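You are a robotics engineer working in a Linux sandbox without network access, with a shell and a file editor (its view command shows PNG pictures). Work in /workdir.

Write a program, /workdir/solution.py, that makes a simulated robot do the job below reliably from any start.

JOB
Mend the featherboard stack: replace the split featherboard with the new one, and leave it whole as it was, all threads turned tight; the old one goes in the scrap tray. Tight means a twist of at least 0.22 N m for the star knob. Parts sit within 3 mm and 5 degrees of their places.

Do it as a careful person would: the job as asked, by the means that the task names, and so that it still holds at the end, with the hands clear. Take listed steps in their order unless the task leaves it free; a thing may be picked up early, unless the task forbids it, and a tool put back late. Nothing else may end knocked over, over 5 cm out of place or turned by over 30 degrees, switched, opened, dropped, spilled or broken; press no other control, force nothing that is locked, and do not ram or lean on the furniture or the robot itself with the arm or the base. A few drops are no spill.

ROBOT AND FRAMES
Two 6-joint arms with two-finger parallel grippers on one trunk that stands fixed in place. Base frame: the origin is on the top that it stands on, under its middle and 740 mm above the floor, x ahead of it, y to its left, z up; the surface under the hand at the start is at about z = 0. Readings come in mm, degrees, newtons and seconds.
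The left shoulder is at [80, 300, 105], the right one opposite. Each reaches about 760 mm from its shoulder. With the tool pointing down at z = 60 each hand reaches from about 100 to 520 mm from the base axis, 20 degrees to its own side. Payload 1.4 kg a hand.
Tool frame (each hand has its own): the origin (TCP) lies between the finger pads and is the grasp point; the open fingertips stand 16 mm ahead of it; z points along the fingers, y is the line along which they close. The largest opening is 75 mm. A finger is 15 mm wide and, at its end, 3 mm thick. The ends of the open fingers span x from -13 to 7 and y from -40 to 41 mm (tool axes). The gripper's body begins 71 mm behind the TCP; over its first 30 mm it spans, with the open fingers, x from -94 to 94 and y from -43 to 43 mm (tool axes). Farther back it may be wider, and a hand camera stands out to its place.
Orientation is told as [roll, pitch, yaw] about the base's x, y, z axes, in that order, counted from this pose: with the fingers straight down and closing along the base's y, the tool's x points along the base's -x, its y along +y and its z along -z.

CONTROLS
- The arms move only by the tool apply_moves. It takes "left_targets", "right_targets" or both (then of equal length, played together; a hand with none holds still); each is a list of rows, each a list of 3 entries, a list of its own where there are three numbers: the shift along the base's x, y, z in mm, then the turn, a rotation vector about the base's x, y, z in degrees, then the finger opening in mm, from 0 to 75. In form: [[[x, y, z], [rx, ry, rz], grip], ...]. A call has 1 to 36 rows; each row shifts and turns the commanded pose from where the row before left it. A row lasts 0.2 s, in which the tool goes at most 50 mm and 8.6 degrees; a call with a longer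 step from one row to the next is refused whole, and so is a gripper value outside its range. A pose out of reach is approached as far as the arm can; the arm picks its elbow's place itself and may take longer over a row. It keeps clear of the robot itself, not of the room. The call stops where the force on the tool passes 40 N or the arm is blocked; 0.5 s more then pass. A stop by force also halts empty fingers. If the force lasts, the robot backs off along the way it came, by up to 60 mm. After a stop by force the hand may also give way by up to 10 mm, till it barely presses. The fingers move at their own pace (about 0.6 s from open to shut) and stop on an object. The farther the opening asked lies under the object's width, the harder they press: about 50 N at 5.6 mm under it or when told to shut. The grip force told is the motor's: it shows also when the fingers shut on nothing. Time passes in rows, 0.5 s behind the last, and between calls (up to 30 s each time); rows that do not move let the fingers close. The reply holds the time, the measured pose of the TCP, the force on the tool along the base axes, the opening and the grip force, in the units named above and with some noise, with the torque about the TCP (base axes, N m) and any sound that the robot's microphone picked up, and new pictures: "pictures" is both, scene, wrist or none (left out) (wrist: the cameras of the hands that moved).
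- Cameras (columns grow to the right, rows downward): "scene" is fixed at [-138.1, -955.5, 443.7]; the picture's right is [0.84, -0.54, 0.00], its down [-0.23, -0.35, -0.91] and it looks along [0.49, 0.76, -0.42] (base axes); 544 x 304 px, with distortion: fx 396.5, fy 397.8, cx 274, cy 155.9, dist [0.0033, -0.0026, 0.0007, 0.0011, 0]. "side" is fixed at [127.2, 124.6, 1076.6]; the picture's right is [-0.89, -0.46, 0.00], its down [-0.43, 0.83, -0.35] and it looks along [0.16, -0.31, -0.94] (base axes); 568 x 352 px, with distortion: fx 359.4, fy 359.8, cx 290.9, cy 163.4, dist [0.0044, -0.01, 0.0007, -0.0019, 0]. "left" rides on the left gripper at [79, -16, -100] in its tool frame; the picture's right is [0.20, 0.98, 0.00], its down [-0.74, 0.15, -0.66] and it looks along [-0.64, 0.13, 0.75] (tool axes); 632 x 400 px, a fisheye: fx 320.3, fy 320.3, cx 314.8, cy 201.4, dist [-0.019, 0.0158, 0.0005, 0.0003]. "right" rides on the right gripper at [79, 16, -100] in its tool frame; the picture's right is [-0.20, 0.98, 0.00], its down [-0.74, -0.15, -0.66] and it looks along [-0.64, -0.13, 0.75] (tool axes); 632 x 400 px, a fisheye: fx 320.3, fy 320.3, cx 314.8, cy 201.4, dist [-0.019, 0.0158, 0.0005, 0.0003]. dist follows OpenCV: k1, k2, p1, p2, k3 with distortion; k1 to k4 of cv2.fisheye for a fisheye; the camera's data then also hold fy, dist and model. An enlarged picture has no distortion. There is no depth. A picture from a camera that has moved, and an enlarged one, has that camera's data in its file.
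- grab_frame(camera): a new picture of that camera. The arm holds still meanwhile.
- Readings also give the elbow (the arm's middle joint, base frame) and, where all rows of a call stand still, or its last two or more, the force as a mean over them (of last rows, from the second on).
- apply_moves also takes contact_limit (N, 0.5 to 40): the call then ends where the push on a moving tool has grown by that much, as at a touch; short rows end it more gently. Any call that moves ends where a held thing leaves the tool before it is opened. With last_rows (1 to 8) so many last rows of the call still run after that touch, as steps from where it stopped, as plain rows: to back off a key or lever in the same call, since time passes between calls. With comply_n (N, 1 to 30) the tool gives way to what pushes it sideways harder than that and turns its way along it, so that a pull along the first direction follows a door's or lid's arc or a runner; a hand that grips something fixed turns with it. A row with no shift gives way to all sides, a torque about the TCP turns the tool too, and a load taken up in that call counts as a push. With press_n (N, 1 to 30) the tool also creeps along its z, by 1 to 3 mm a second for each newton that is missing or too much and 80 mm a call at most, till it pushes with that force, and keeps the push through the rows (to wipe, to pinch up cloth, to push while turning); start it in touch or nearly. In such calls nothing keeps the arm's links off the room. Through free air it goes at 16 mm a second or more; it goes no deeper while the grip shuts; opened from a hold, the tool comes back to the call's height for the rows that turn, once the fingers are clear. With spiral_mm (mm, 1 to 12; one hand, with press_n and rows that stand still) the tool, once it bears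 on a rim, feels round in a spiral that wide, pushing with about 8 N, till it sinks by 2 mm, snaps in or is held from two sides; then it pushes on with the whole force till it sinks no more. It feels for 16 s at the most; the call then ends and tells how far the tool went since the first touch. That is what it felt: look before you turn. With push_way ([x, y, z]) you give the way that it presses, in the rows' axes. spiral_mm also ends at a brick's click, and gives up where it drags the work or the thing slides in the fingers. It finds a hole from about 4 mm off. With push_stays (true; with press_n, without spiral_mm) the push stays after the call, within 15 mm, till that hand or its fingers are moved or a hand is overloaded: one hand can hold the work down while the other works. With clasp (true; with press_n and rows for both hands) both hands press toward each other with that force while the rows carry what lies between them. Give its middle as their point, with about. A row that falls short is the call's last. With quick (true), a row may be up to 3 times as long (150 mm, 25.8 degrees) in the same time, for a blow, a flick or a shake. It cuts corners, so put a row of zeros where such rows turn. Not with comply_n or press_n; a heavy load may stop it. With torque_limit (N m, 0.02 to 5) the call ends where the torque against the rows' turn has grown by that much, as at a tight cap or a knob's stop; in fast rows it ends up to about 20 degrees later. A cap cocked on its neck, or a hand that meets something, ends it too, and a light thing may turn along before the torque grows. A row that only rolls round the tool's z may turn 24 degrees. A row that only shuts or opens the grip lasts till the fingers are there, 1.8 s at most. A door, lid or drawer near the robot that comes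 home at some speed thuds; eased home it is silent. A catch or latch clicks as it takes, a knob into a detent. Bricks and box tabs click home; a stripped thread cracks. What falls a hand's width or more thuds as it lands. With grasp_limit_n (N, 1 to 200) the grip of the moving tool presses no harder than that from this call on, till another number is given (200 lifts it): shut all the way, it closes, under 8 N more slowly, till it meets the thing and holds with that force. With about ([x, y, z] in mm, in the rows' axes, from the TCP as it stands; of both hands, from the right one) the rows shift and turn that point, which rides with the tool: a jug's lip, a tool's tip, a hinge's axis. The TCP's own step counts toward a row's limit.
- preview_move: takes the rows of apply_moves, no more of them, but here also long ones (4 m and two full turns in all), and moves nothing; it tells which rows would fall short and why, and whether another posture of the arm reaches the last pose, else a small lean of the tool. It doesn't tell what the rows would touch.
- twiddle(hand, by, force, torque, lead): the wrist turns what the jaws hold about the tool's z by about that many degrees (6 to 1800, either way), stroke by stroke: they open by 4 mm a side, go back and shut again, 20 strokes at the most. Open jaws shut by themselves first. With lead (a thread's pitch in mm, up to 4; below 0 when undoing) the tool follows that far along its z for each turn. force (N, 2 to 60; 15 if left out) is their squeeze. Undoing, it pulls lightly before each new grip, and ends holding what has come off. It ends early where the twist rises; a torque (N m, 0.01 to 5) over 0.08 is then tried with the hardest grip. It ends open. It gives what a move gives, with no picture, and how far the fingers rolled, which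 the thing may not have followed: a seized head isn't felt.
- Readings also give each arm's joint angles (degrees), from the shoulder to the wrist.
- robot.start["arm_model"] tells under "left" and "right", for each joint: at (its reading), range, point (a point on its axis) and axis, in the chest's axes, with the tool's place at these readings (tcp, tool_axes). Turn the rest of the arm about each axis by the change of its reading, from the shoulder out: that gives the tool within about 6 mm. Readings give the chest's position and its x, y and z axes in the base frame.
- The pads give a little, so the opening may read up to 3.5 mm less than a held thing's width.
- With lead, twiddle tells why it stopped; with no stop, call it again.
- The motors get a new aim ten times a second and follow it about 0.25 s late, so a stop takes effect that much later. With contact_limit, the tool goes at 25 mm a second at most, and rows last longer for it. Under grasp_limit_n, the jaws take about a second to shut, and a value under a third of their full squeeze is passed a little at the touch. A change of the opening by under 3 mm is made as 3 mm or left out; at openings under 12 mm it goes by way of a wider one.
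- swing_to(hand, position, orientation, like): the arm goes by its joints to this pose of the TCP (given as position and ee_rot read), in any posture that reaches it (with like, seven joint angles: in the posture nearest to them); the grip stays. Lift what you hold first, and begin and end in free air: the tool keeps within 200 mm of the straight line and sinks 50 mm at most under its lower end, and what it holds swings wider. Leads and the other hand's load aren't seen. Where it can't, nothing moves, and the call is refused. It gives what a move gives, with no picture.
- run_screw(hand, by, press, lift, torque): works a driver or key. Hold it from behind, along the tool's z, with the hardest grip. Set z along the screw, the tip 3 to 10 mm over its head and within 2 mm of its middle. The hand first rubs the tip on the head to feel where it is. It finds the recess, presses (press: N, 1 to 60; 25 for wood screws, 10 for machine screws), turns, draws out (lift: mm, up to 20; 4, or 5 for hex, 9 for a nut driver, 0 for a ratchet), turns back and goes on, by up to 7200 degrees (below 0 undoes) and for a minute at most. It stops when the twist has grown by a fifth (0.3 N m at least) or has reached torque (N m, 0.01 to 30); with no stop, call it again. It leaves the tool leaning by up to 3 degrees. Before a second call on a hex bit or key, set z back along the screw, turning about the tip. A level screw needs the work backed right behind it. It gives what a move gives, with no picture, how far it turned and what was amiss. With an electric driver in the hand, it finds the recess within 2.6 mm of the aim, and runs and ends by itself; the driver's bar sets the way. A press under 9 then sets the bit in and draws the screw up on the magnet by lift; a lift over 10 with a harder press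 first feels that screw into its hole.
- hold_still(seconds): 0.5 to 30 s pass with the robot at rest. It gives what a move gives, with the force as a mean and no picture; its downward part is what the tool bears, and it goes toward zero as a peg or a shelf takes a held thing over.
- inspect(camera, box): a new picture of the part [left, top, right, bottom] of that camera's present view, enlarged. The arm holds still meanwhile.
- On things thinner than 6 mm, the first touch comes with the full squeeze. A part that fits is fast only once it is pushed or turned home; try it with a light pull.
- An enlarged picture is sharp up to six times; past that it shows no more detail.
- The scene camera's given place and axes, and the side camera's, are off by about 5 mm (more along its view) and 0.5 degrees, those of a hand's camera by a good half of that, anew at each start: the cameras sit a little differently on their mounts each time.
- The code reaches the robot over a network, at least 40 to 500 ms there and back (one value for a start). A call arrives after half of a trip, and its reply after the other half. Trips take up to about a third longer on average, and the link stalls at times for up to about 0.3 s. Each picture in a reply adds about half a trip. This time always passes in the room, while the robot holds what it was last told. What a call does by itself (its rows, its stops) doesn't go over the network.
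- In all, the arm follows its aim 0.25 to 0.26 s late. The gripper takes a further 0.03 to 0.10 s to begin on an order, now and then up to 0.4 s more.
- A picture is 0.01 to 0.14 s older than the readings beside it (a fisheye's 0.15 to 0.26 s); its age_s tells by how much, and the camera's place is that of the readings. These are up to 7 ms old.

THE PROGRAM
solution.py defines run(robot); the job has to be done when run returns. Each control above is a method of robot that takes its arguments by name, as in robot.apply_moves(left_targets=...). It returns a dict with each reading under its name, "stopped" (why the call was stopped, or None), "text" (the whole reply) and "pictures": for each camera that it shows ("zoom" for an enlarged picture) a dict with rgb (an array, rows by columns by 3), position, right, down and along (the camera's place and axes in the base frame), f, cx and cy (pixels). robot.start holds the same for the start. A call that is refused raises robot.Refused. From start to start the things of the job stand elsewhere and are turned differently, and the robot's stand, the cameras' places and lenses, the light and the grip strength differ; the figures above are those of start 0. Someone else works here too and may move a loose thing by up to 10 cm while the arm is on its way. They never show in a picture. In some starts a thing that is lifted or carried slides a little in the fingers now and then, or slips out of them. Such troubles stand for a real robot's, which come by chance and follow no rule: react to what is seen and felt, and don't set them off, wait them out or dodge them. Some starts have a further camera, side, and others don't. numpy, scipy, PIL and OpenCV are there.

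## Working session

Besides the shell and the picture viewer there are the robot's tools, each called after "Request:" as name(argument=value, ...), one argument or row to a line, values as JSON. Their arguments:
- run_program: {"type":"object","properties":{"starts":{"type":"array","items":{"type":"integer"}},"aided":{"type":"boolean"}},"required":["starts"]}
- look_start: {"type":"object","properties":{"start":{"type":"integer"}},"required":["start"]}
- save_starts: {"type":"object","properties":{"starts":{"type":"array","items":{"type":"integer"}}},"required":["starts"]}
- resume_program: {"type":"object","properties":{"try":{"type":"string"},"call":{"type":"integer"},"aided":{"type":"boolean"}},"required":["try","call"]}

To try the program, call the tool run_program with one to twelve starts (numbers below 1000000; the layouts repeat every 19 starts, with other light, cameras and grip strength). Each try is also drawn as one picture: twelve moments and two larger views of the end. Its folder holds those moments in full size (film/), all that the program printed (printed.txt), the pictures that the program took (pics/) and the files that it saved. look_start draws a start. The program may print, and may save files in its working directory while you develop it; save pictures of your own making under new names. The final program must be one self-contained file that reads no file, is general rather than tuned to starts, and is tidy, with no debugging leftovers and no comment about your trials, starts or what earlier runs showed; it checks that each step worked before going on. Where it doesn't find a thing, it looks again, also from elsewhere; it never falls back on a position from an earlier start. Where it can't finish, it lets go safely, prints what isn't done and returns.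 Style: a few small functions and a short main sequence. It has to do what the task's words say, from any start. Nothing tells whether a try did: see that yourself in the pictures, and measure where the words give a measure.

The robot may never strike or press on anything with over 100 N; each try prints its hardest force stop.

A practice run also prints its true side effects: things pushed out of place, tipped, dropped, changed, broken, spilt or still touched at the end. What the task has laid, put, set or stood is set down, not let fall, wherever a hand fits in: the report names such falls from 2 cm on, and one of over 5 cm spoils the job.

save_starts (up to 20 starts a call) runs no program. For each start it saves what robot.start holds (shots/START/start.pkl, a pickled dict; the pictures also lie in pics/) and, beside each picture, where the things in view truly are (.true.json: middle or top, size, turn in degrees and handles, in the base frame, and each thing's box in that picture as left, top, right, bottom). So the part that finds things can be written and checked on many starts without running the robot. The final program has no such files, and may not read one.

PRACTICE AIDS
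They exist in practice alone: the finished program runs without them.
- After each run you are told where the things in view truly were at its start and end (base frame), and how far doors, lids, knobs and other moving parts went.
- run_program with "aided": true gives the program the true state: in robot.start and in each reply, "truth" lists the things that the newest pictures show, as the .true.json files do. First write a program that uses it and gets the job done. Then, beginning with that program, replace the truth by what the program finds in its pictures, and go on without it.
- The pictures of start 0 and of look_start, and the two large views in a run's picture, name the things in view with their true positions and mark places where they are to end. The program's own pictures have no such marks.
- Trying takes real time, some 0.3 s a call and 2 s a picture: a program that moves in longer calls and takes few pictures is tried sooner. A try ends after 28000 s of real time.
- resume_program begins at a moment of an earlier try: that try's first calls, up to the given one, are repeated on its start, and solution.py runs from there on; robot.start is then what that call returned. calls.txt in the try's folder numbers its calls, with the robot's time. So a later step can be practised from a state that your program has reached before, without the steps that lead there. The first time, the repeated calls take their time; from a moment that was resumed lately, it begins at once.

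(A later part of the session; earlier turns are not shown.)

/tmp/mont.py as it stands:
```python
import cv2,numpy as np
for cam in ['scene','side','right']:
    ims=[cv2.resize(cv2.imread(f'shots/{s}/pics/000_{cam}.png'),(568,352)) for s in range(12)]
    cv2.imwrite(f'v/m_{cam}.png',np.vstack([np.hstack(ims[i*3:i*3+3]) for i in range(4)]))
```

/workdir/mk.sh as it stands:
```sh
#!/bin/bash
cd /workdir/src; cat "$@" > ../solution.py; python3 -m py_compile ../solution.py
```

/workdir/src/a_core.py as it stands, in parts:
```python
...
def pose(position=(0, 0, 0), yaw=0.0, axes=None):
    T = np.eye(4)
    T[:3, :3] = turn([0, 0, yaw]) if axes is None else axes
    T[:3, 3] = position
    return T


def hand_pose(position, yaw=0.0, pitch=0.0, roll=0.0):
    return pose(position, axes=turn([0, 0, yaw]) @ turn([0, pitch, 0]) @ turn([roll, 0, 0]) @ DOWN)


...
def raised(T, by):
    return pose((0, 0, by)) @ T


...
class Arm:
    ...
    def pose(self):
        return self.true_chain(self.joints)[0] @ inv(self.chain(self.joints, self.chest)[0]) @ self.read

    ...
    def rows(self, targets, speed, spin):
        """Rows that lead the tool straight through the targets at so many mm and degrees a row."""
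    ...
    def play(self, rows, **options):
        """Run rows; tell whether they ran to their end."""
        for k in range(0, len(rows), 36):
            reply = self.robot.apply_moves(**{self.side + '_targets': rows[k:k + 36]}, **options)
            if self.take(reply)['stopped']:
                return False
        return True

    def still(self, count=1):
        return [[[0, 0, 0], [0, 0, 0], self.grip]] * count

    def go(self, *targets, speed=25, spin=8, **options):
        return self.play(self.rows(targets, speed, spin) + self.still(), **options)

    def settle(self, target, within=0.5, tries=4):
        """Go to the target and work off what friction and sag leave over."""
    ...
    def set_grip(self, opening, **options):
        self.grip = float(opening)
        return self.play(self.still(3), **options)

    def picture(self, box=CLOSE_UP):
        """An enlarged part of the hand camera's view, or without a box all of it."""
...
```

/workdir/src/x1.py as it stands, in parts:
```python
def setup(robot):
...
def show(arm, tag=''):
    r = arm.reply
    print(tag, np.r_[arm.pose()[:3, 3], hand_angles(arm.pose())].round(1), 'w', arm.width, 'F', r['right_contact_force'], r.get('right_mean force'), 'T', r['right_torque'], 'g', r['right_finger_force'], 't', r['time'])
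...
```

```bash
cd /workdir; cat src/x1.py; cat src/z_dbg.py; cat runs/004_start0/printed.txt | head -100; cat dev/mont.py
```

```text
def setup(robot):
    arm = Arm(robot, 'right')
    y0 = [t for t in robot.start['truth'] if t['name'] == 'scrap tray'][0]; y0=(y0.get('centre') or y0.get('top'))[1]+290
    arm.base = pose((-350, -y0, 0))
    W = {}
    W['station'] = Thing('station', station_shape(), np.eye(4))
    W['split'] = Thing('split', board_shape('old'), pose((0, 0, 6)))
    W['spacer'] = Thing('spacer', [block(-18, 18, -58, 58, 0, 18, 'blue')] + holes(18), pose((0, 0, 20)))
    W['red'] = Thing('red', board_shape('red'), pose((0, 0, 38)))
    W['bar'] = Thing('bar', [block(-12, 12, -56, 56, 0, 8, 'metal')] + holes(8), pose((0, 0, 52)))
    W['k0'] = Thing('k0', knob_shape(), pose((0, -40, 60)), np.array([.1,.1,.1,0,0,1]))
    W['k1'] = Thing('k1', knob_shape(), pose((0, 40, 60)), np.array([.1,.1,.1,0,0,1]))
    def look(box=CLOSE_UP):
        v = arm.picture(box); fit(arm, v, list(W.values()), [arm.hand()]); return v
    arm.go(hand_pose((-170, -60, 120), 0)); print(arm.find_mount(), arm.mount[:3, 3])
    arm.go(hand_pose((-10, 0, 135), 0))
    v = arm.picture(None); best = None; d0 = arm.doubt
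    for k in range(12):
        arm.error = np.linalg.cholesky(d0) @ RANDOM.normal(size=9) * .7 * (k > 0); arm.doubt = d0
        for i in range(2): arm.doubt = d0; _fit(arm, v, list(W.values())[:5], [arm.hand(), W['k0'], W['k1']])
        s = sum(t.match * t.edges for t in list(W.values())[:5])
        if best is None or s > best[0]: best = s, arm.error.copy(), arm.doubt.copy()
        print(k, s)
    arm.error = best[1]; arm.doubt = best[2] * 4
    look(None); look()
    for yaw in (-45, 45, 90):
        arm.go(hand_pose((0, -20, 125), yaw)); look()
    print(arm.error.round(2), np.sqrt(np.diag(arm.doubt)).round(2))
    return arm, W, look
def show(arm, tag=''):
    r = arm.reply
    print(tag, np.r_[arm.pose()[:3, 3], hand_angles(arm.pose())].round(1), 'w', arm.width, 'F', r['right_contact_force'], r.get('right_mean force'), 'T', r['right_torque'], 'g', r['right_finger_force'], 't', r['time'])
def run(robot):
    arm, W, look = setup(robot)
    g = hand_pose((0, -40, 91), 90)
    arm.go(raised(g, 25)); arm.settle(raised(g, 25)); look(); arm.picture([260,60,400,200])
    arm.set_grip(55)
    arm.go(g, speed=8); arm.settle(g); look(); show(arm)
    arm.set_grip(0); show(arm); look(); arm.picture([240,80,380,220])
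    for k in range(4):
        r = arm.take(robot.twiddle(hand='right', by=-720, force=30, torque=1.0, lead=-1.25)); print(r['text']); show(arm)
        arm.picture()
        print([t for t in r['truth'] if 'knob' in t['name']])
        if arm.width < 38: break


# ======== development hooks
import pickle, os, time as _time
_N = [0]
_LOG = []
def _draw(arm, view, things, screens):
    e = Edges(view, arm.camera(), things, screens)
    im = np.ascontiguousarray(view.image[..., ::-1]).astype(np.uint8)
    if len(e.P):
        r, v = e.offsets(3)
        for i, u in enumerate(e.pixel):
            c = (0, 255, 0) if v[i] > .35 and abs(r[i]) < 1.6 else (255, 0, 255) if v[i] > .35 else (0, 255, 255)
            cv2.circle(im, tuple(np.int32(u * 16)), 11, c, -1, cv2.LINE_AA, 4)
    return im
_fit = fit
def fit(arm, view, things, screens):
    before = arm.pose(); Ts = [t.T.copy() for t in things]
    pre = dict(error=arm.error.copy(), doubt=arm.doubt.copy(), mount=arm.mount.copy(), base=arm.base.copy(), joints=arm.joints.copy(), read=arm.read.copy(), width=arm.width, side=arm.side,
               things=[(t.name, t.T.copy(), t.slack.copy(), t.holder is not None) for t in things], screens=[(t.name, t.T.copy(), t.holder is not None) for t in screens])
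    _fit(arm, view, things, screens)
    _N[0] += 1
    print('  fit', _N[0], 'at', np.r_[arm.pose()[:3, 3], hand_angles(arm.pose())].round(1), 'moved', gap(arm.pose(), before).round(1),
          ' '.join(f'[{t.name} {t.match:.2f}/{t.edges}' + (f' {gap(t.T, T).round(1)}' if t.slack.any() and np.abs(gap(t.T, T)).max() > .5 else '') + ']' for t, T in zip(things, Ts) if t.edges))
    cv2.imwrite(f'fit{_N[0]:03d}.jpg', _draw(arm, view, things, screens), [cv2.IMWRITE_JPEG_QUALITY, 90])
    pre.update(n=_N[0], pic=getattr(view, 'call', None), post=[t.T.copy() for t in things], camera=arm.camera())
    _LOG.append(('fit', pre))
_vinit = View.__init__
def _vi(self, picture):
    _vinit(self, picture); self.call = picture.get('call')
View.__init__ = _vi
class _Spy:
    def __init__(self, robot):
        self._r = robot; self.start = robot.start; self.Refused = robot.Refused; self.n = 0
    def __getattr__(self, name):
        def call(**kw):
            r = getattr(self._r, name)(**kw); self.n += 1
            for p in r.get('pictures', {}).values(): p['call'] = self.n
            _LOG.append((name, kw, r))
            if r.get('stopped'): print(f'  call {self.n} {name} STOPPED:', r['stopped'])
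            for line in r.get('text', '').split('\n'):
                if 'sound' in line or 'heard' in line: print(f'  call {self.n}', line)
            return r
        return call
_run = run
def run(robot):
    np.set_printoptions(suppress=True, linewidth=220)
    _LOG.append(('start', {}, robot.start))
    try:
        _run(_Spy(robot))
    finally:
        pickle.dump(_LOG, open('log.pkl', 'wb'))
  fit 1 at [-169.9  -60.3  120.8   -0.     0.3    0. ] moved [0. 0. 0. 0. 0. 0.] [fingers 0.97/112 [ 1.5 -2.2  1.1  0.   0.  -0. ]]
  fit 2 at [-169.9  -60.3  120.8   -0.     0.3    0. ] moved [0. 0. 0. 0. 0. 0.] [fingers 0.99/103]
  fit 3 at [-169.9  -60.3  120.8   -0.     0.3    0. ] moved [0. 0. 0. 0. 0. 0.] [fingers 0.99/103]
True [  77.01690039   17.47492564 -100.70975348]
0 586.0
1 586.0
2 586.0
3 586.0
4 586.0
5 586.0
6 586.0
7 586.0
8 586.0
9 586.0
10 586.0
11 586.0
  fit 4 at [ -7.8  -2.9 138.7  -0.3   1.4  -4.2] moved [0.1 0.  0.2 0.  0.  0. ] [station 0.90/449] [split 0.91/11] [spacer 0.73/33] [red 0.94/89] [bar 0.91/57] [k0 0.48/66] [k1 0.69/61]
  fit 5 at [ -8.   -3.2 138.7  -0.3   1.5  -4.2] moved [-0.1 -0.3  0.  -0.   0.1 -0. ] [station 0.86/441] [split 1.00/56] [spacer 0.91/45] [red 0.91/89] [bar 0.90/58] [k0 0.34/64] [k1 0.59/61]
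  fit 6 at [ -2.4 -21.6 122.6 -44.3   0.3  -0.7] moved [-0.7  0.3 -0.3 -0.1  0.2  0.3] [station 0.88/292] [split 0.50/6] [red 0.80/56] [bar 1.00/42] [k0 0.44/63] [k1 0.40/52]
  fit 7 at [  1.7 -20.4 124.6  44.1  -0.1   0.7] moved [-0.4 -0.3 -0.1  0.   0.1 -0.3] [station 0.91/456] [split 1.00/36] [spacer 0.29/41] [red 0.96/99] [bar 0.98/43] [k0 0.41/73] [k1 0.63/30]
  fit 8 at [ -1.3 -18.9 125.1  90.   -0.1  -0.1] moved [-0.2  0.4  0.1  0.1  0.   0. ] [station 0.89/353] [split 0.46/13] [red 0.81/99] [bar 0.91/45] [k0 0.47/62] [k1 0.66/64]
[ 0.89  0.45 -0.4   2.82  3.93  1.09  9.49  3.78  1.13] [0.44 0.66 0.91 0.78 0.06 0.44 2.84 2.26 3.47]
  fit 9 at [ -0.4 -39.8 115.7  90.2  -0.    0.1] moved [-0.4  0.1 -0.3  0.1  0.1 -0. ] [station 0.92/352] [split 1.00/16] [red 0.76/95] [bar 0.92/52] [k0 0.35/68] [k1 0.63/63]
  fit 10 at [ -0.1 -39.4  91.1  90.1  -0.2   0.1] moved [ 0.6  0.  -0.1  0.1 -0.1  0.1] [station 0.85/289] [split 0.94/16] [red 0.81/112] [bar 0.88/51] [k0 0.32/65] [k1 0.84/44]
 [ -0.1 -39.4  91.1  90.1  -0.2   0.1] w 55.1 F [-0.6, 0.2, -0.1] None T [0.02, 0.01, -0.02] g 0.1 t 35.5
 [ -0.1 -39.3  91.2  90.2  -0.1   0.1] w 37.4 F [-0.3, -0.4, -0.2] [-0.26, -0.26, 0.0] T [0.05, -0.15, 0.0] g 50.0 t 38.0
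  fit 11 at [ -0.2 -39.4  91.1  90.2  -0.1   0.1] moved [-0.  -0.1 -0.1  0.   0.  -0. ] [station 0.85/323] [split 1.00/16] [red 0.69/58] [bar 0.82/51] [k0 0.30/50] [k1 0.82/39]
  call 28 twiddle STOPPED: the twist at the wrist rose to the torque asked for
time: 106.2
left_position: [395.2, 297.2, 112.6]
left_ee_rot: [-0.1, 1.9, -0.1]
left_contact_force: [0.7, 0.1, 1.4]
left_mean force: [0.04, 0.13, -0.1]
left_torque: [0.03, 0.01, -0.01]
left_width: 75.1
left_finger_force: 0.0
left_joint angles: [0.4, 25.8, 0.0, 76.0, 80.1, 89.9, 0.3]
left_elbow: [194.9, 299.1, 342.9]
right_position: [347.4, -290.5, 72.6]
right_ee_rot: [1.9, 2.8, -56.0]
right_contact_force: [-0.3, -0.7, 2.1]
right_mean force: [0.0, -0.77, 1.54]
right_torque: [-0.01, -0.04, -0.05]
right_width: 74.7
right_finger_force: 0.1
right_joint angles: [-6.7, 10.5, 0.0, 105.7, 64.2, 86.6, 49.3]
right_elbow: [128.1, -307.9, 364.9]
chest position: [-0.1, -0.1, 105.1]
chest axes: [[1.0, 0.0, 0.0], [0.0, 1.0, 0.0], [0.0, 0.0, 1.0]]
fingers rolled: -449.0
strokes: 5
stopped: the twist at the wrist rose to the torque asked for
 [ -3.5 -42.   72.  -56.3   1.8  -2.8] w 74.7 F [-0.3, -0.7, 2.1] [0.0, -0.77, 1.54] T [-0.01, -0.04, -0.05] g 0.1 t 106.2
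[{'name': 'star knob', 'centre': [350.0, -210.0, 73.0], 'size': [39.0, 39.0, 27.0], 'yaw': -90.0, 'tilt': 0, 'foot_top_z': [60.0, 87.0]}, {'name': 'star knob', 'centre': [350.0, -290.0, 75.0], 'size': [39.0, 39.0, 27.0], 'yaw': -24.0, 'tilt': 0, 'foot_top_z': [61.0, 88.0]}]
  call 30 twiddle STOPPED: the grip shut on nothing
time: 127.0
left_position: [395.2, 297.2, 112.6]
left_ee_rot: [-0.1, 1.9, -0.1]
left_contact_force: [-0.6, 0.0, -0.7]
left_mean force: [0.05, 0.15, -0.03]
left_torque: [0.01, 0.02, 0.0]
left_width: 75.1
left_finger_force: 0.1
left_joint angles: [0.4, 25.8, 0.0, 76.0, 80.1, 89.9, 0.3]
left_elbow: [194.9, 299.1, 342.9]
right_position: [377.0, -277.8, 67.1]
right_ee_rot: [3.3, -2.8, 16.5]
right_contact_force: [0.8, 1.0, 2.2]
right_mean force: [0.4, 0.17, 1.81]
right_torque: [-0.04, 0.02, -0.05]
right_width: 0.0
right_finger_force: 34.8
right_joint angles: [3.7, 18.5, 0.0, 95.8, 63.6, 86.1, -12.8]
right_elbow: [164.1, -293.1, 355.1]
chest position: [-0.1, -0.1, 105.1]
chest axes: [[1.0, 0.0, 0.0], [0.0, 1.0, 0.0], [0.0, 0.0, 1.0]]
fingers rolled: -62.0
strokes: 2
stopped: the grip shut on nothing
 [ 26.8 -30.6  69.2  16.3   0.9   0.3] w 0.0 F [0.8, 1.0, 2.2] [0.4, 0.17, 1.81] T [-0.04, 0.02, -0.05] g 34.8 t 127.0
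[{'name': 'star knob', 'centre': [350.0, -210.0, 73.0], 'size': [39.0, 39.0, 27.0], 'yaw': -90.0, 'tilt': 0, 'foot_top_z': [60.0, 87.0]}, {'name': 'star knob', 'centre': [350.0, -290.0, 75.0], 'size': [39.0, 39.0, 27.0], 'yaw': 24.0, 'tilt': 0, 'foot_top_z': [62.0, 88.0]}]
import cv2,numpy as np,sys
def mont(files,out,cols=3,w=632,h=400):
    ims=[]
    for f in files:
        im=cv2.imread(f) if isinstance(f,str) else f
        s=min(w/im.shape[1],h/im.shape[0]); im=cv2.resize(im,None,fx=s,fy=s,interpolation=cv2.INTER_AREA if s<1 else cv2.INTER_CUBIC)
        c=np.zeros((h,w,3),np.uint8); c[:im.shape[0],:im.shape[1]]=im[:h,:w]
        if isinstance(f,str): cv2.putText(c,f.split('/')[-1],(4,14),0,.45,(0,255,255),1)
        ims.append(c)
    while len(ims)%cols: ims.append(np.zeros((h,w,3),np.uint8))
    cv2.imwrite(out,np.vstack([np.hstack(ims[i:i+cols]) for i in range(0,len(ims),cols)]))
if __name__=='__main__':
    mont(sys.argv[5:],sys.argv[1],int(sys.argv[2]),int(sys.argv[3]),int(sys.argv[4]))
```

```bash
cd /workdir; ls runs/004_start0 runs/004_start0/pics; cat runs/004_start0/calls.txt; cat shots/0/pics/*right*.true.json | python3 -c "
import json,sys
d=json.load(sys.stdin)
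for t in (d if isinstance(d,list) else d.get('things',d)): print(t)"
```

```text
runs/004_start0:
calls.txt
film
film.png
fit001.jpg
fit002.jpg
fit003.jpg
fit004.jpg
fit005.jpg
fit006.jpg
fit007.jpg
fit008.jpg
fit009.jpg
fit010.jpg
fit011.jpg
log.pkl
pics
printed.txt
solution.py

runs/004_start0/pics:
000_left.json
000_left.png
000_right.json
000_right.png
000_scene.json
000_scene.png
000_side.json
000_side.png
002_zoom.json
002_zoom.png
005_right.json
005_right.png
006_right.json
006_right.png
008_zoom.json
008_zoom.png
010_zoom.json
010_zoom.png
013_zoom.json
013_zoom.png
015_zoom.json
015_zoom.png
020_zoom.json
020_zoom.png
021_zoom.json
021_zoom.png
029_zoom.json
029_zoom.png
032_zoom.json
032_zoom.png
033_zoom.json
033_zoom.png
036_zoom.json
036_zoom.png
039_zoom.json
039_zoom.png
1 2.7 s apply_moves
2 2.8 s inspect
3 5.2 s apply_moves
4 5.3 s grab_frame
5 14.0 s grab_frame
6 14.7 s inspect
7 17.5 s apply_moves
8 17.6 s inspect
9 21.3 s apply_moves
10 21.4 s inspect
11 24.0 s apply_moves
12 24.1 s inspect
13 25.6 s apply_moves
14 26.6 s apply_moves
15 27.6 s apply_moves
16 27.7 s inspect
17 28.3 s inspect
18 29.8 s apply_moves
19 31.4 s apply_moves
20 32.4 s apply_moves
21 33.4 s apply_moves
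22 34.5 s apply_moves
23 35.5 s apply_moves
24 35.6 s inspect
25 38.0 s apply_moves
26 38.1 s inspect
27 38.8 s inspect
28 106.2 s twiddle
29 106.3 s inspect
30 127.0 s twiddle
31 127.1 s inspect
{'name': 'new featherboard', 'centre': [327.0, -47.0, 7.0], 'size': [130.0, 58.0, 14.0], 'yaw': -3.0, 'tilt': 0, 'foot_top_z': [0.0, 14.0], 'box': [504, -131, 670, 98]}
{'name': 'spacer block', 'centre': [350.0, -250.0, 29.0], 'size': [116.0, 36.0, 18.0], 'yaw': -90.0, 'tilt': 0, 'foot_top_z': [20.0, 38.0]}
{'name': 'red featherboard', 'centre': [359.0, -250.0, 45.0], 'size': [130.0, 58.0, 14.0], 'yaw': -90.0, 'tilt': 0, 'foot_top_z': [38.0, 52.0], 'box': [256, -40, 526, 114]}
{'name': 'clamp bar', 'centre': [350.0, -250.0, 56.0], 'size': [112.0, 24.0, 8.0], 'yaw': -90.0, 'tilt': 0, 'foot_top_z': [52.0, 60.0], 'box': [334, -15, 461, 61]}
{'name': 'star knob', 'centre': [350.0, -210.0, 73.0], 'size': [39.0, 39.0, 27.0], 'yaw': -90.0, 'tilt': 0, 'foot_top_z': [60.0, 87.0], 'box': [428, -29, 535, 76]}
{'name': 'star knob', 'centre': [350.0, -290.0, 73.0], 'size': [39.0, 39.0, 27.0], 'yaw': -90.0, 'tilt': 0, 'foot_top_z': [60.0, 87.0], 'box': [264, 0, 358, 84]}
{'name': 'split featherboard', 'centre': [359.0, -250.0, 13.0], 'size': [130.0, 58.0, 14.0], 'yaw': -90.0, 'tilt': 0, 'foot_top_z': [6.0, 20.0], 'box': [278, -35, 489, 78]}
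{'name': 'scrap tray', 'top': [345.0, -540.0, 4.0], 'size': [194.0, 119.0], 'yaw': -90.0}
{'name': 'scrap tray', 'centre': [345.0, -540.0, 16.0], 'size': [200.0, 125.0, 32.0], 'yaw': -90.0, 'tilt': 0, 'foot_top_z': [0.0, 32.0], 'box': [-28, -14, 181, 189]}
{'name': 'leaflet', 'centre': [706.0, -225.0, 133.0], 'size': [420.0, 193.0, 265.0], 'yaw': -88.0, 'tilt': 0, 'foot_top_z': [0.0, 265.0], 'box': [233, 230, 666, 546]}
```

View /workdir/start0/pics/000_side.png

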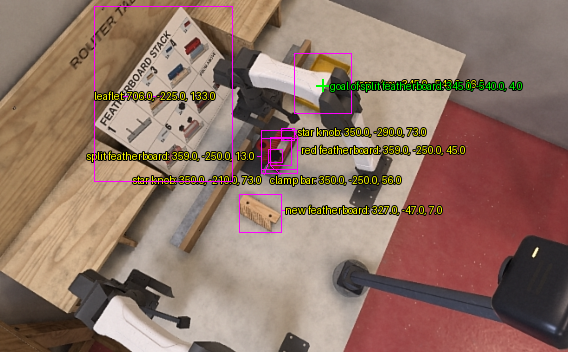

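```bash
cd /workdir; ls v | head -80; python3 dev/mont.py v/a.png 3 632 632 runs/004_start0/pics/020_zoom.png runs/004_start0/pics/021_zoom.png runs/004_start0/pics/033_zoom.png; ls shots/0/pics; ls pics
```

```text
a.png
b.png
m_right.png
m_scene.png
m_side.png
000_left.json
000_left.png
000_left.true.json
000_right.json
000_right.png
000_right.true.json
000_scene.json
000_scene.png
000_scene.true.json
000_side.json
000_side.png
000_side.true.json
```

View /workdir/v/a.png

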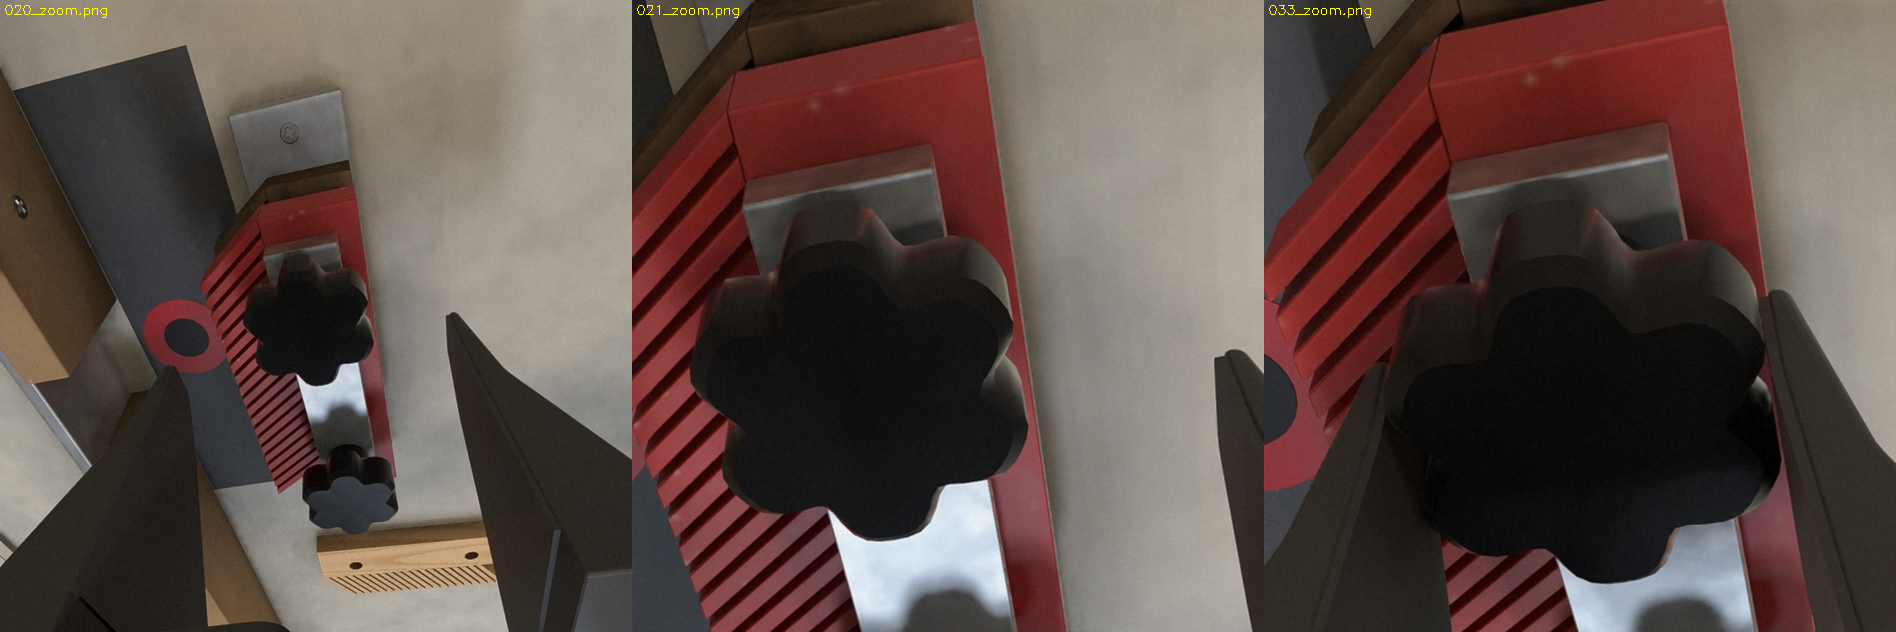

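```bash
cd /workdir; python3 - <<'E'
s=open('src/x1.py').read()
open('src/x0.py','w').write(s[:s.index('def run(robot)')].replace("        print(k, s)\n","").replace("range(12)","range(2)"))
E
cat > src/x2.py <<'E'
def truth(arm, name):
    r = arm.robot.grab_frame(camera='right')
    return [(t['centre'], t['yaw'], t['tilt'], t['foot_top_z']) for t in r['truth'] if name in t['name'] and 'centre' in t]
def run(robot):
    arm, W, look = setup(robot)
    z = 85
    g = hand_pose((0, -40, z), 90)
    arm.go(raised(g, 25)); arm.settle(raised(g, 25)); look()
    arm.set_grip(52)
    for yaw in (90, 60, 45, 30, 0, -30, -60, -90):
        g = hand_pose((0, -40, z), yaw)
        arm.go(g, speed=8); arm.settle(g); look()
        if yaw > 0:
            arm.set_grip(0); show(arm, 'grip'); arm.set_grip(52)
    for k in range(16):
        g = hand_pose((0, -40, z), -90)
        arm.go(g); arm.settle(g); show(arm, f'{k} open')
        arm.set_grip(0); show(arm, 'shut')
        z += 0.6
        arm.go(hand_pose((0, -40, z), 90)); show(arm, 'turned')
        z0 = arm.pose()[2, 3]
        arm.play([[[0, 0, 2], [0, 0, 0], 0]] * 3 + arm.still(2)); show(arm, 'pulled')
        print(truth(arm, 'knob'))
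        if arm.pose()[2, 3] - z0 > 3.5:
            arm.go(raised(arm.pose(), 25)); show(arm, 'lifted'); print(truth(arm, 'knob')); arm.picture()
            break
        arm.play([[[0, 0, -2], [0, 0, 0], 0]] * 3); show(arm, 'back')
        arm.set_grip(52); show(arm, 'let go')
E
./mk.sh a_core.py x0.py x2.py z_dbg.py
```

```text
(no output)
```

Request:
run_program(
  starts=[0],
  aided=true,
)

```text
start 0: the program ran to its end; ended at 328 s after 199 calls; force stops 0; side effects: feather knob1 is still touched; picture: runs/005_start0/film.png
truly, at the start (base frame, mm): new featherboard middle [327.0, -47.0, 7.0], turned -3.0 degrees; spacer block middle [350.0, -250.0, 29.0], turned -90.0 degrees; red featherboard middle [359.0, -250.0, 45.0], turned -90.0 degrees; clamp bar middle [350.0, -250.0, 56.0], turned -90.0 degrees; star knob middle [350.0, -210.0, 73.0], turned -90.0 degrees; star knob middle [350.0, -290.0, 73.0], turned -90.0 degrees; split featherboard middle [359.0, -250.0, 13.0], turned -90.0 degrees; scrap tray top [345.0, -540.0, 4.0], turned -90.0 degrees; scrap tray middle [345.0, -540.0, 16.0], turned -90.0 degrees; leaflet middle [706.0, -225.0, 133.0], turned -88.0 degrees
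truly, at the end (base frame, mm): new featherboard middle [327.0, -47.0, 7.0], turned -3.0 degrees; spacer block middle [350.0, -250.0, 29.0], turned -90.0 degrees; red featherboard middle [359.0, -250.0, 45.0], turned -90.0 degrees; clamp bar middle [350.0, -250.0, 56.0], turned -90.0 degrees; star knob middle [350.0, -210.0, 73.0], turned -90.0 degrees; star knob middle [348.0, -290.0, 111.0], turned 87.0 degrees; split featherboard middle [359.0, -250.0, 13.0], turned -90.0 degrees; scrap tray top [345.0, -540.0, 4.0], turned -90.0 degrees; scrap tray middle [345.0, -540.0, 16.0], turned -90.0 degrees; leaflet middle [706.0, -225.0, 133.0], turned -88.0 degrees
-0.2, 0.3, 0.9] [0.1, 0.23, 0.11] T [-0.01, -0.01, 0.01] g 0.0 t 270.1
10 open [  0.1 -39.9  90.8 -89.9  -0.1  -0.2] w 51.4 F [0.0, 0.3, 0.0] None T [-0.02, 0.01, -0.02] g 0.1 t 276.5
shut [  0.4 -39.8  91.1 -90.2   0.2   0.2] w 37.7 F [2.7, 0.2, 1.2] [2.48, 0.38, 0.91] T [-0.01, 0.55, 0.08] g 50.2 t 277.9
turned [  0.2 -40.3  91.4  90.1  -0.4  -0.1] w 37.7 F [2.7, 0.3, 1.8] None T [0.05, 0.64, -0.03] g 49.5 t 283.3
pulled [ -0.6 -40.3  91.8  90.1  -0.4   0.1] w 37.7 F [0.1, -1.3, -0.8] [0.81, -0.99, -0.33] T [-0.02, 0.02, 0.0] g 49.5 t 284.9
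[([350.0, -210.0, 73.0], -90.0, 0, [60.0, 87.0]), ([350.0, -290.0, 80.0], 88.0, 0, [67.0, 94.0])]
back [  0.2 -40.3  91.5  90.1  -0.4  -0.1] w 37.7 F [2.2, 0.4, 0.9] None T [0.02, 0.11, -0.01] g 49.9 t 286.3
let go [ -1.1 -39.7  91.8  90.2  -0.   -0. ] w 51.4 F [1.1, -0.3, 0.5] [0.32, -0.45, -0.04] T [-0.01, 0.01, -0.02] g 0.0 t 287.7
11 open [  0.6 -39.8  92.9 -89.9   0.    0.1] w 51.4 F [0.5, -0.1, 0.4] None T [0.02, 0.01, 0.03] g 0.1 t 297.1
shut [  0.4 -40.4  93.  -90.    0.    0.1] w 37.7 F [-0.1, 0.4, 0.4] [0.77, 0.26, 0.13] T [0.02, 0.03, -0.04] g 50.4 t 298.5
turned [  0.5 -39.4  93.   89.7  -0.4   0.2] w 37.7 F [1.6, -0.7, -0.4] None T [0.1, 0.28, -0.04] g 50.2 t 303.9
pulled [ -0.  -39.4  93.3  89.7  -0.4   0.4] w 37.7 F [-0.9, -1.7, -0.5] [-1.26, -1.18, 0.35] T [0.09, -0.09, 0.02] g 50.0 t 305.5
[([350.0, -210.0, 73.0], -90.0, 0, [60.0, 87.0]), ([350.0, -290.0, 81.0], -93.0, 0, [67.0, 94.0])]
back [  0.4 -39.4  93.   89.7  -0.4   0.1] w 37.7 F [3.0, -0.5, 0.4] None T [0.07, 0.6, -0.06] g 50.3 t 306.9
let go [  0.4 -39.7  92.9  89.7  -0.5   0.1] w 51.4 F [1.2, -0.8, -0.3] [0.35, -0.21, 0.35] T [-0.03, 0.03, 0.02] g 0.0 t 308.1
12 open [  0.2 -39.5  92.8 -89.9  -0.1   0.3] w 51.4 F [-0.9, 0.0, -1.7] None T [0.0, -0.03, 0.03] g 0.0 t 317.5
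shut [  0.4 -39.9  92.7 -90.   -0.1   0.2] w 37.7 F [-0.2, -0.1, 0.0] [-0.35, -0.12, -0.16] T [-0.03, 0.03, 0.0] g 50.1 t 318.9
turned [  0.2 -40.3  93.3  89.6  -0.4   0.2] w 37.7 F [1.5, 0.0, 0.4] None T [0.02, 0.03, 0.02] g 50.2 t 324.4
pulled [ -0.4 -39.1  98.2  89.7  -0.3   0.3] w 37.7 F [-0.4, 0.3, -1.4] [-0.33, -0.05, -0.58] T [0.01, -0.04, 0.04] g 49.6 t 325.9
[([350.0, -210.0, 73.0], -90.0, 0, [60.0, 87.0]), ([350.0, -289.0, 86.0], 87.0, 0, [73.0, 100.0])]
lifted [ -1.7 -39.2 122.7  89.7  -0.3   0.5] w 37.7 F [-0.2, -0.9, 0.3] None T [0.04, -0.01, 0.03] g 49.8 t 327.3
[([350.0, -210.0, 73.0], -90.0, 0, [60.0, 87.0]), ([348.0, -290.0, 111.0], 87.0, 0, [97.0, 124.0])]
```

```bash
cd /workdir; grep -v '^  fit' runs/005_start0/printed.txt | cut -c1-170 | head -60; ls runs/005_start0/pics | tail -4; python3 dev/mont.py v/a.png 2 800 632 $(ls runs/005_start0/pics/*zoom.png | tail -1) runs/005_start0/film.png
```

```text
True [  77.01690039   17.47492564 -100.70975348]
[ 1.03  0.45 -0.35  2.87  3.89  1.27  9.81  2.59  1.06] [0.45 0.67 0.92 0.78 0.06 0.45 2.93 2.32 3.46]
grip [ -0.1 -38.8  85.2  90.1  -0.2   0.3] w 37.7 F [-0.8, -0.6, 0.7] [-1.04, -0.1, 0.02] T [0.0, -0.19, -0.01] g 50.0 t 32.4
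grip [ -0.2 -40.3  85.4  60.1   0.1   0.1] w 37.7 F [-0.6, 0.2, -0.4] [-0.44, -0.25, -0.01] T [0.06, 0.05, 0.02] g 50.1 t 41.8
grip [  0.7 -39.8  85.5  45.1  -0.    0.1] w 36.6 F [0.1, 0.7, -0.4] [0.19, 0.2, 0.09] T [-0.03, 0.02, 0.0] g 49.8 t 50.4
grip [ -0.2 -39.9  85.   30.1   0.3  -0.2] w 37.7 F [-1.8, 1.5, -0.2] [-1.47, 0.17, -0.19] T [-0.15, -0.14, 0.07] g 50.3 t 56.0
0 open [  0.1 -40.2  85.2 -89.8  -0.2   0. ] w 51.4 F [-1.7, -0.5, -0.8] None T [0.01, 0.04, 0.0] g 0.1 t 81.3
shut [  0.4 -40.4  85.2 -89.9  -0.2   0.1] w 37.7 F [0.9, -0.8, 1.9] [1.54, -0.52, 1.16] T [0.04, 0.29, 0.06] g 50.2 t 82.7
turned [  0.3 -39.3  85.4  89.7  -0.6  -0. ] w 37.7 F [1.3, 1.4, 3.1] None T [-0.03, 0.31, -0.05] g 50.0 t 88.1
pulled [ -0.1 -39.3  85.6  89.9  -0.5   0.2] w 37.7 F [-0.5, -0.1, -0.4] [-0.36, -0.61, -0.38] T [0.01, 0.04, -0.02] g 49.7 t 89.7
[([350.0, -210.0, 73.0], -90.0, 0, [60.0, 87.0]), ([350.0, -290.0, 74.0], 90.0, 0, [60.0, 87.0])]
back [  0.4 -39.6  85.4  89.8  -0.6   0.1] w 37.7 F [1.1, 0.5, 1.4] None T [0.02, 0.09, -0.03] g 49.7 t 91.1
let go [  0.5 -40.2  84.1  89.9  -0.2  -0. ] w 51.4 F [1.0, -0.2, 0.3] [0.37, 0.1, 0.48] T [0.0, 0.04, -0.01] g 0.0 t 92.5
1 open [  0.1 -39.9  85.9 -90.    0.    0. ] w 51.4 F [0.0, -0.2, 0.5] None T [-0.01, -0.02, 0.02] g 0.0 t 99.9
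shut [  0.2 -40.   85.9 -90.    0.    0. ] w 37.7 F [0.4, 0.0, -0.8] [0.31, -0.03, 0.03] T [-0.02, 0.14, 0.07] g 50.0 t 101.3
turned [  0.1 -40.7  86.1  89.1  -0.2   0.3] w 37.7 F [-1.6, 1.2, 0.0] None T [-0.11, -0.34, -0.03] g 50.6 t 106.8
pulled [ -0.3 -40.3  86.2  89.2  -0.2   0.4] w 37.7 F [-0.8, -1.7, 0.0] [-2.36, -0.92, -0.01] T [0.03, -0.44, 0.04] g 49.8 t 108.4
[([350.0, -210.0, 73.0], -90.0, 0, [60.0, 87.0]), ([350.0, -290.0, 75.0], -91.0, 0, [61.0, 88.0])]
back [  0.2 -39.7  86.3  89.2  -0.2   0.2] w 37.7 F [2.6, -0.1, 0.7] None T [-0.05, 0.33, -0.01] g 50.0 t 109.8
let go [ -0.8 -40.1  86.2  89.4  -0.2   0. ] w 51.4 F [1.0, 0.6, 1.2] [1.09, 0.22, 0.27] T [0.0, 0.01, -0.02] g 0.1 t 111.2
2 open [ -1.1 -40.   84.5 -90.    0.   -0.3] w 51.4 F [0.3, 0.0, -0.1] None T [-0.01, -0.05, 0.0] g 0.1 t 120.7
shut [  0.3 -39.8  85.2 -90.3   0.    0.2] w 37.7 F [-0.5, 0.0, 0.4] [0.25, -0.09, 0.2] T [0.04, -0.07, 0.03] g 50.1 t 122.1
turned [  0.1 -40.9  86.   89.8  -0.4   0.4] w 37.7 F [2.5, 0.1, -0.5] None T [-0.08, 0.2, -0.01] g 49.6 t 127.5
pulled [ -0.6 -40.8  86.2  89.8  -0.3   0.6] w 37.7 F [0.1, 0.3, -0.5] [0.11, -0.21, -1.62] T [0.02, -0.13, -0.01] g 50.2 t 129.1
[([350.0, -210.0, 73.0], -90.0, 0, [60.0, 87.0]), ([350.0, -290.0, 75.0], 89.0, 0, [62.0, 89.0])]
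back [  0.2 -40.2  85.9  89.9  -0.4   0.3] w 37.7 F [1.7, 0.1, 0.3] None T [0.04, 0.25, -0.03] g 49.8 t 130.4
let go [ -0.7 -40.9  85.6  89.9  -0.4   0.2] w 51.4 F [0.7, 0.0, 1.3] [0.92, 0.13, 0.37] T [0.0, -0.01, 0.0] g 0.1 t 131.8
3 open [ -0.2 -40.   86.9 -90.1  -0.3   0.1] w 51.4 F [0.6, -0.3, -0.2] None T [0.01, 0.01, 0.0] g 0.1 t 139.3
shut [  0.5 -40.4  87.  -90.2  -0.3   0.3] w 37.7 F [1.1, -0.7, 0.7] [1.12, -0.09, 0.54] T [0.02, 0.15, 0.06] g 49.8 t 140.7
turned [  0.2 -39.3  87.3  90.2  -0.9  -0.1] w 37.7 F [2.3, 0.6, 1.2] None T [0.02, 0.45, -0.03] g 50.3 t 146.1
pulled [ -0.3 -39.4  87.7  90.3  -0.8   0. ] w 37.7 F [1.8, -0.8, -0.3] [1.05, -0.28, 0.07] T [0.0, 0.27, -0.02] g 50.4 t 147.7
[([350.0, -210.0, 73.0], -90.0, 0, [60.0, 87.0]), ([350.0, -290.0, 76.0], -91.0, 0, [62.0, 89.0])]
back [  0.2 -39.1  87.2  90.2  -0.9  -0.1] w 37.7 F [1.8, 0.1, 1.8] None T [0.08, 0.29, -0.01] g 50.7 t 149.1
let go [  0.1 -39.3  86.9  90.4  -0.6  -0.1] w 51.4 F [1.2, -0.8, -0.8] [1.06, -0.13, 0.56] T [-0.02, -0.01, 0.01] g 0.0 t 150.5
4 open [  0.9 -39.6  88.4 -90.    0.    0.2] w 51.4 F [-0.9, -0.2, -0.3] None T [-0.02, 0.02, -0.02] g 0.0 t 159.9
shut [  0.4 -39.4  88.3 -90.    0.    0.1] w 37.7 F [-0.1, 0.2, 0.0] [0.19, 0.23, -0.1] T [-0.03, 0.27, 0.03] g 50.1 t 161.3
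turned [  0.4 -40.6  88.7  90.2  -0.3   0. ] w 37.7 F [3.6, 2.2, 2.8] None T [0.15, 0.71, -0.04] g 50.2 t 166.8
pulled [ -0.  -40.9  88.7  90.2  -0.3   0.2] w 37.7 F [0.8, -0.2, -0.6] [0.22, -0.78, -0.31] T [-0.01, 0.15, -0.02] g 50.3 t 168.4
[([350.0, -210.0, 73.0], -90.0, 0, [60.0, 87.0]), ([350.0, -290.0, 76.0], 89.0, 0, [63.0, 90.0])]
back [  0.2 -40.8  88.5  90.3  -0.4   0. ] w 37.7 F [3.5, 0.3, 3.0] None T [-0.03, 0.77, -0.07] g 49.8 t 169.7
let go [  0.1 -40.7  88.4  90.3  -0.4   0. ] w 51.4 F [0.3, -0.6, -0.7] [0.73, -0.01, 0.8] T [0.0, 0.02, 0.01] g 0.1 t 171.1
5 open [  0.6 -40.1  89.3 -89.9  -0.3   0.1] w 51.4 F [-1.5, 0.9, -0.5] None T [0.02, 0.05, 0.01] g 0.2 t 180.6
shut [  0.5 -40.6  89.4 -89.9  -0.2   0.2] w 37.7 F [0.5, 0.9, 0.1] [0.57, 0.07, 0.51] T [0.01, 0.1, -0.01] g 50.9 t 182.0
turned [  0.2 -38.8  89.7  90.   -0.3  -0.1] w 37.7 F [3.2, -0.2, 4.5] None T [0.11, 0.69, 0.0] g 50.0 t 187.4
pulled [  0.2 -39.2  90.   90.1  -0.4  -0.1] w 37.7 F [1.3, -0.1, -0.6] [2.27, 0.13, 0.52] T [-0.03, 0.4, -0.02] g 50.1 t 189.0
[([350.0, -210.0, 73.0], -90.0, 0, [60.0, 87.0]), ([350.0, -290.0, 77.0], -91.0, 0, [64.0, 90.0])]
back [  0.2 -38.8  89.7  90.1  -0.4  -0.2] w 37.7 F [2.9, 0.7, 3.8] None T [0.07, 0.68, 0.0] g 49.9 t 190.4
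let go [  0.2 -38.8  87.5  90.1  -0.4  -0.2] w 51.4 F [0.5, -0.8, 0.7] [0.84, 0.02, 0.85] T [0.02, 0.01, -0.03] g 0.0 t 191.8
6 open [  0.2 -40.3  89.3 -89.9  -0.2   0.1] w 51.4 F [-0.8, -0.9, 0.0] None T [-0.02, -0.01, 0.01] g 0.1 t 201.2
shut [  0.5 -39.9  88.7 -90.   -0.2   0.1] w 37.7 F [0.4, -0.4, 0.8] [0.85, -0.32, 0.44] T [0.03, 0.11, 0.01] g 50.1 t 202.6
turned [  0.2 -38.8  89.1  89.8  -0.1   0. ] w 37.7 F [2.2, -1.3, 1.2] None T [0.15, 0.47, 0.0] g 50.3 t 208.0
pulled [ -0.6 -39.   89.5  89.9  -0.    0.4] w 37.7 F [0.6, -1.4, -0.1] [0.02, -0.79, 0.0] T [0.07, 0.04, -0.03] g 50.0 t 209.6
[([350.0, -210.0, 73.0], -90.0, 0, [60.0, 87.0]), ([350.0, -290.0, 78.0], 89.0, 0, [64.0, 91.0])]
back [  0.3 -38.9  89.2  89.9  -0.1   0.2] w 37.7 F [2.6, 0.3, 2.3] None T [0.02, 0.52, 0.0] g 50.0 t 211.0
let go [ -1.  -39.4  87.6  90.   -0.    0.3] w 51.4 F [0.0, 0.4, 0.5] [1.22, -0.15, 0.34] T [0.04, 0.0, -0.04] g 0.0 t 212.2
7 open [  0.4 -40.2  91.5 -90.1  -0.3   0. ] w 51.4 F [-1.4, -0.9, -0.3] None T [0.0, -0.01, -0.03] g 0.0 t 221.6
shut [  0.5 -40.3  91.6 -90.1  -0.2   0.1] w 37.7 F [0.2, 0.1, -0.1] [0.06, -0.24, 0.1] T [0.0, 0.0, 0.0] g 50.2 t 223.0
turned [  0.1 -39.2  91.8  90.   -0.4  -0. ] w 37.7 F [2.7, 0.5, 3.7] None T [0.12, 0.53, 0.01] g 49.7 t 228.4
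pulled [ -0.  -39.3  92.2  90.   -0.4  -0. ] w 37.7 F [1.4, 0.7, -0.7] [1.83, -0.38, -0.08] T [0.01, 0.3, 0.0] g 50.3 t 230.0
[([350.0, -210.0, 73.0], -90.0, 0, [60.0, 87.0]), ([350.0, -290.0, 78.0], -91.0, 0, [65.0, 92.0])]
233_right.json
233_right.png
234_zoom.json
234_zoom.png
```

View /workdir/runs/005_start0/film.png

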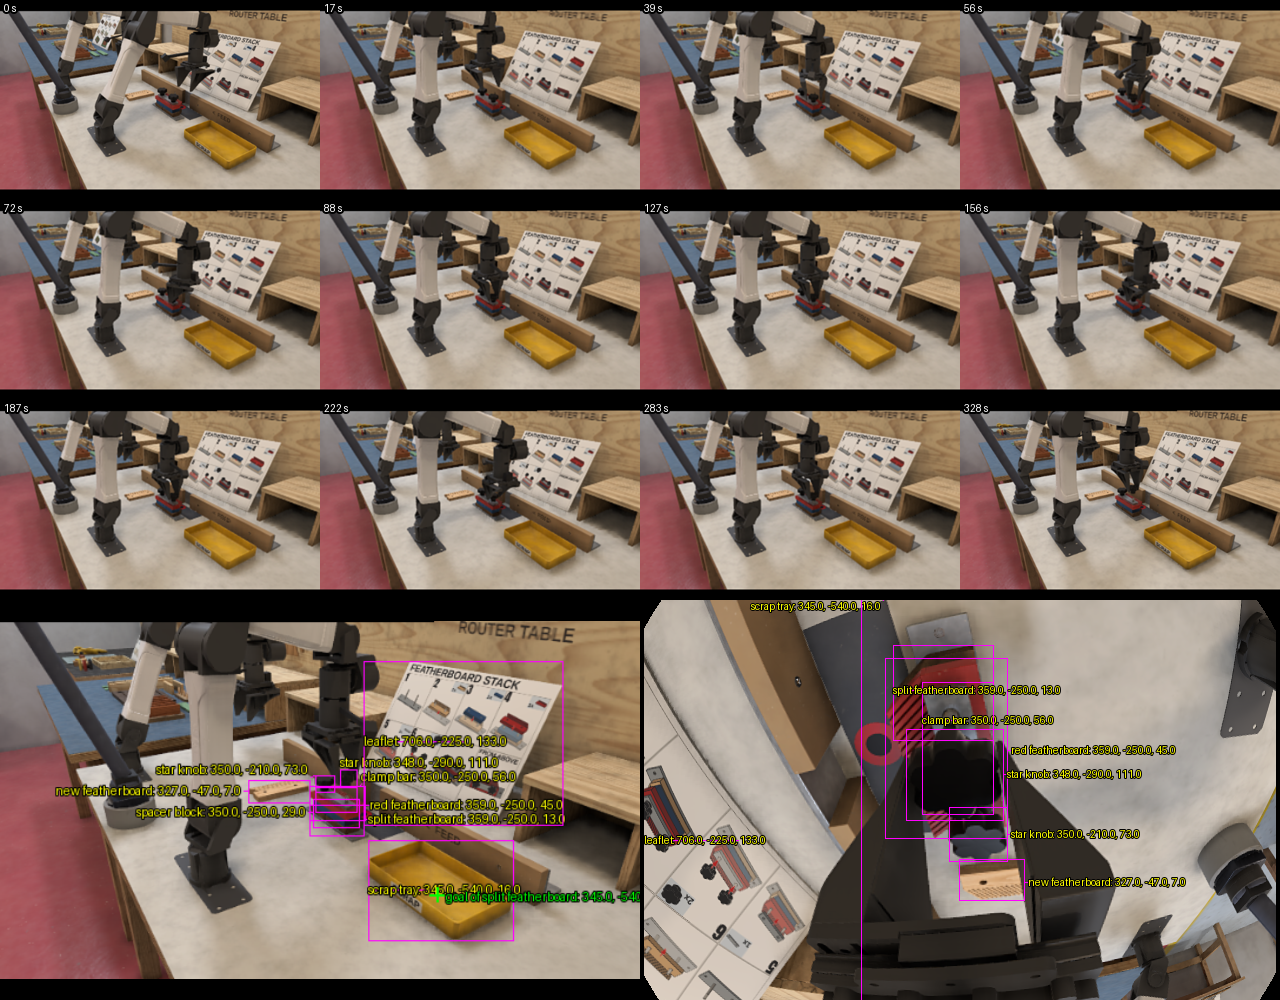

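```bash
cd /workdir; cat > src/x3.py <<'E'
def truth(arm, name):
    r = arm.robot.grab_frame(camera='right')
    return [(t['centre'], t['yaw'], t['tilt'], t['foot_top_z']) for t in r['truth'] if name in t['name'] and 'centre' in t]
def run(robot):
    arm, W, look = setup(robot)
    z = 85
    g = hand_pose((0, -40, z), 30)
    arm.go(raised(g, 25)); arm.settle(raised(g, 25)); look()
    arm.set_grip(52)
    arm.go(g, speed=8); arm.settle(g); look()
    arm.set_grip(0); show(arm, 'grip')
    cmd = 30
    def step(d):
        nonlocal cmd
        now = arm.pose()
        arm.play(arm.rows([now @ pose(yaw=-d)], 10, 4) + arm.still(3)); cmd += d
        show(arm, f'cmd {cmd}')
    for k in range(14): step(3)
    print(truth(arm, 'knob'))
    for k in range(26): step(-3)
    print(truth(arm, 'knob'))
    for k in range(14): step(-6)
    print(truth(arm, 'knob'))
    print(arm.reply['text'])
E
./mk.sh a_core.py x0.py x3.py z_dbg.py
```

```text
(no output)
```

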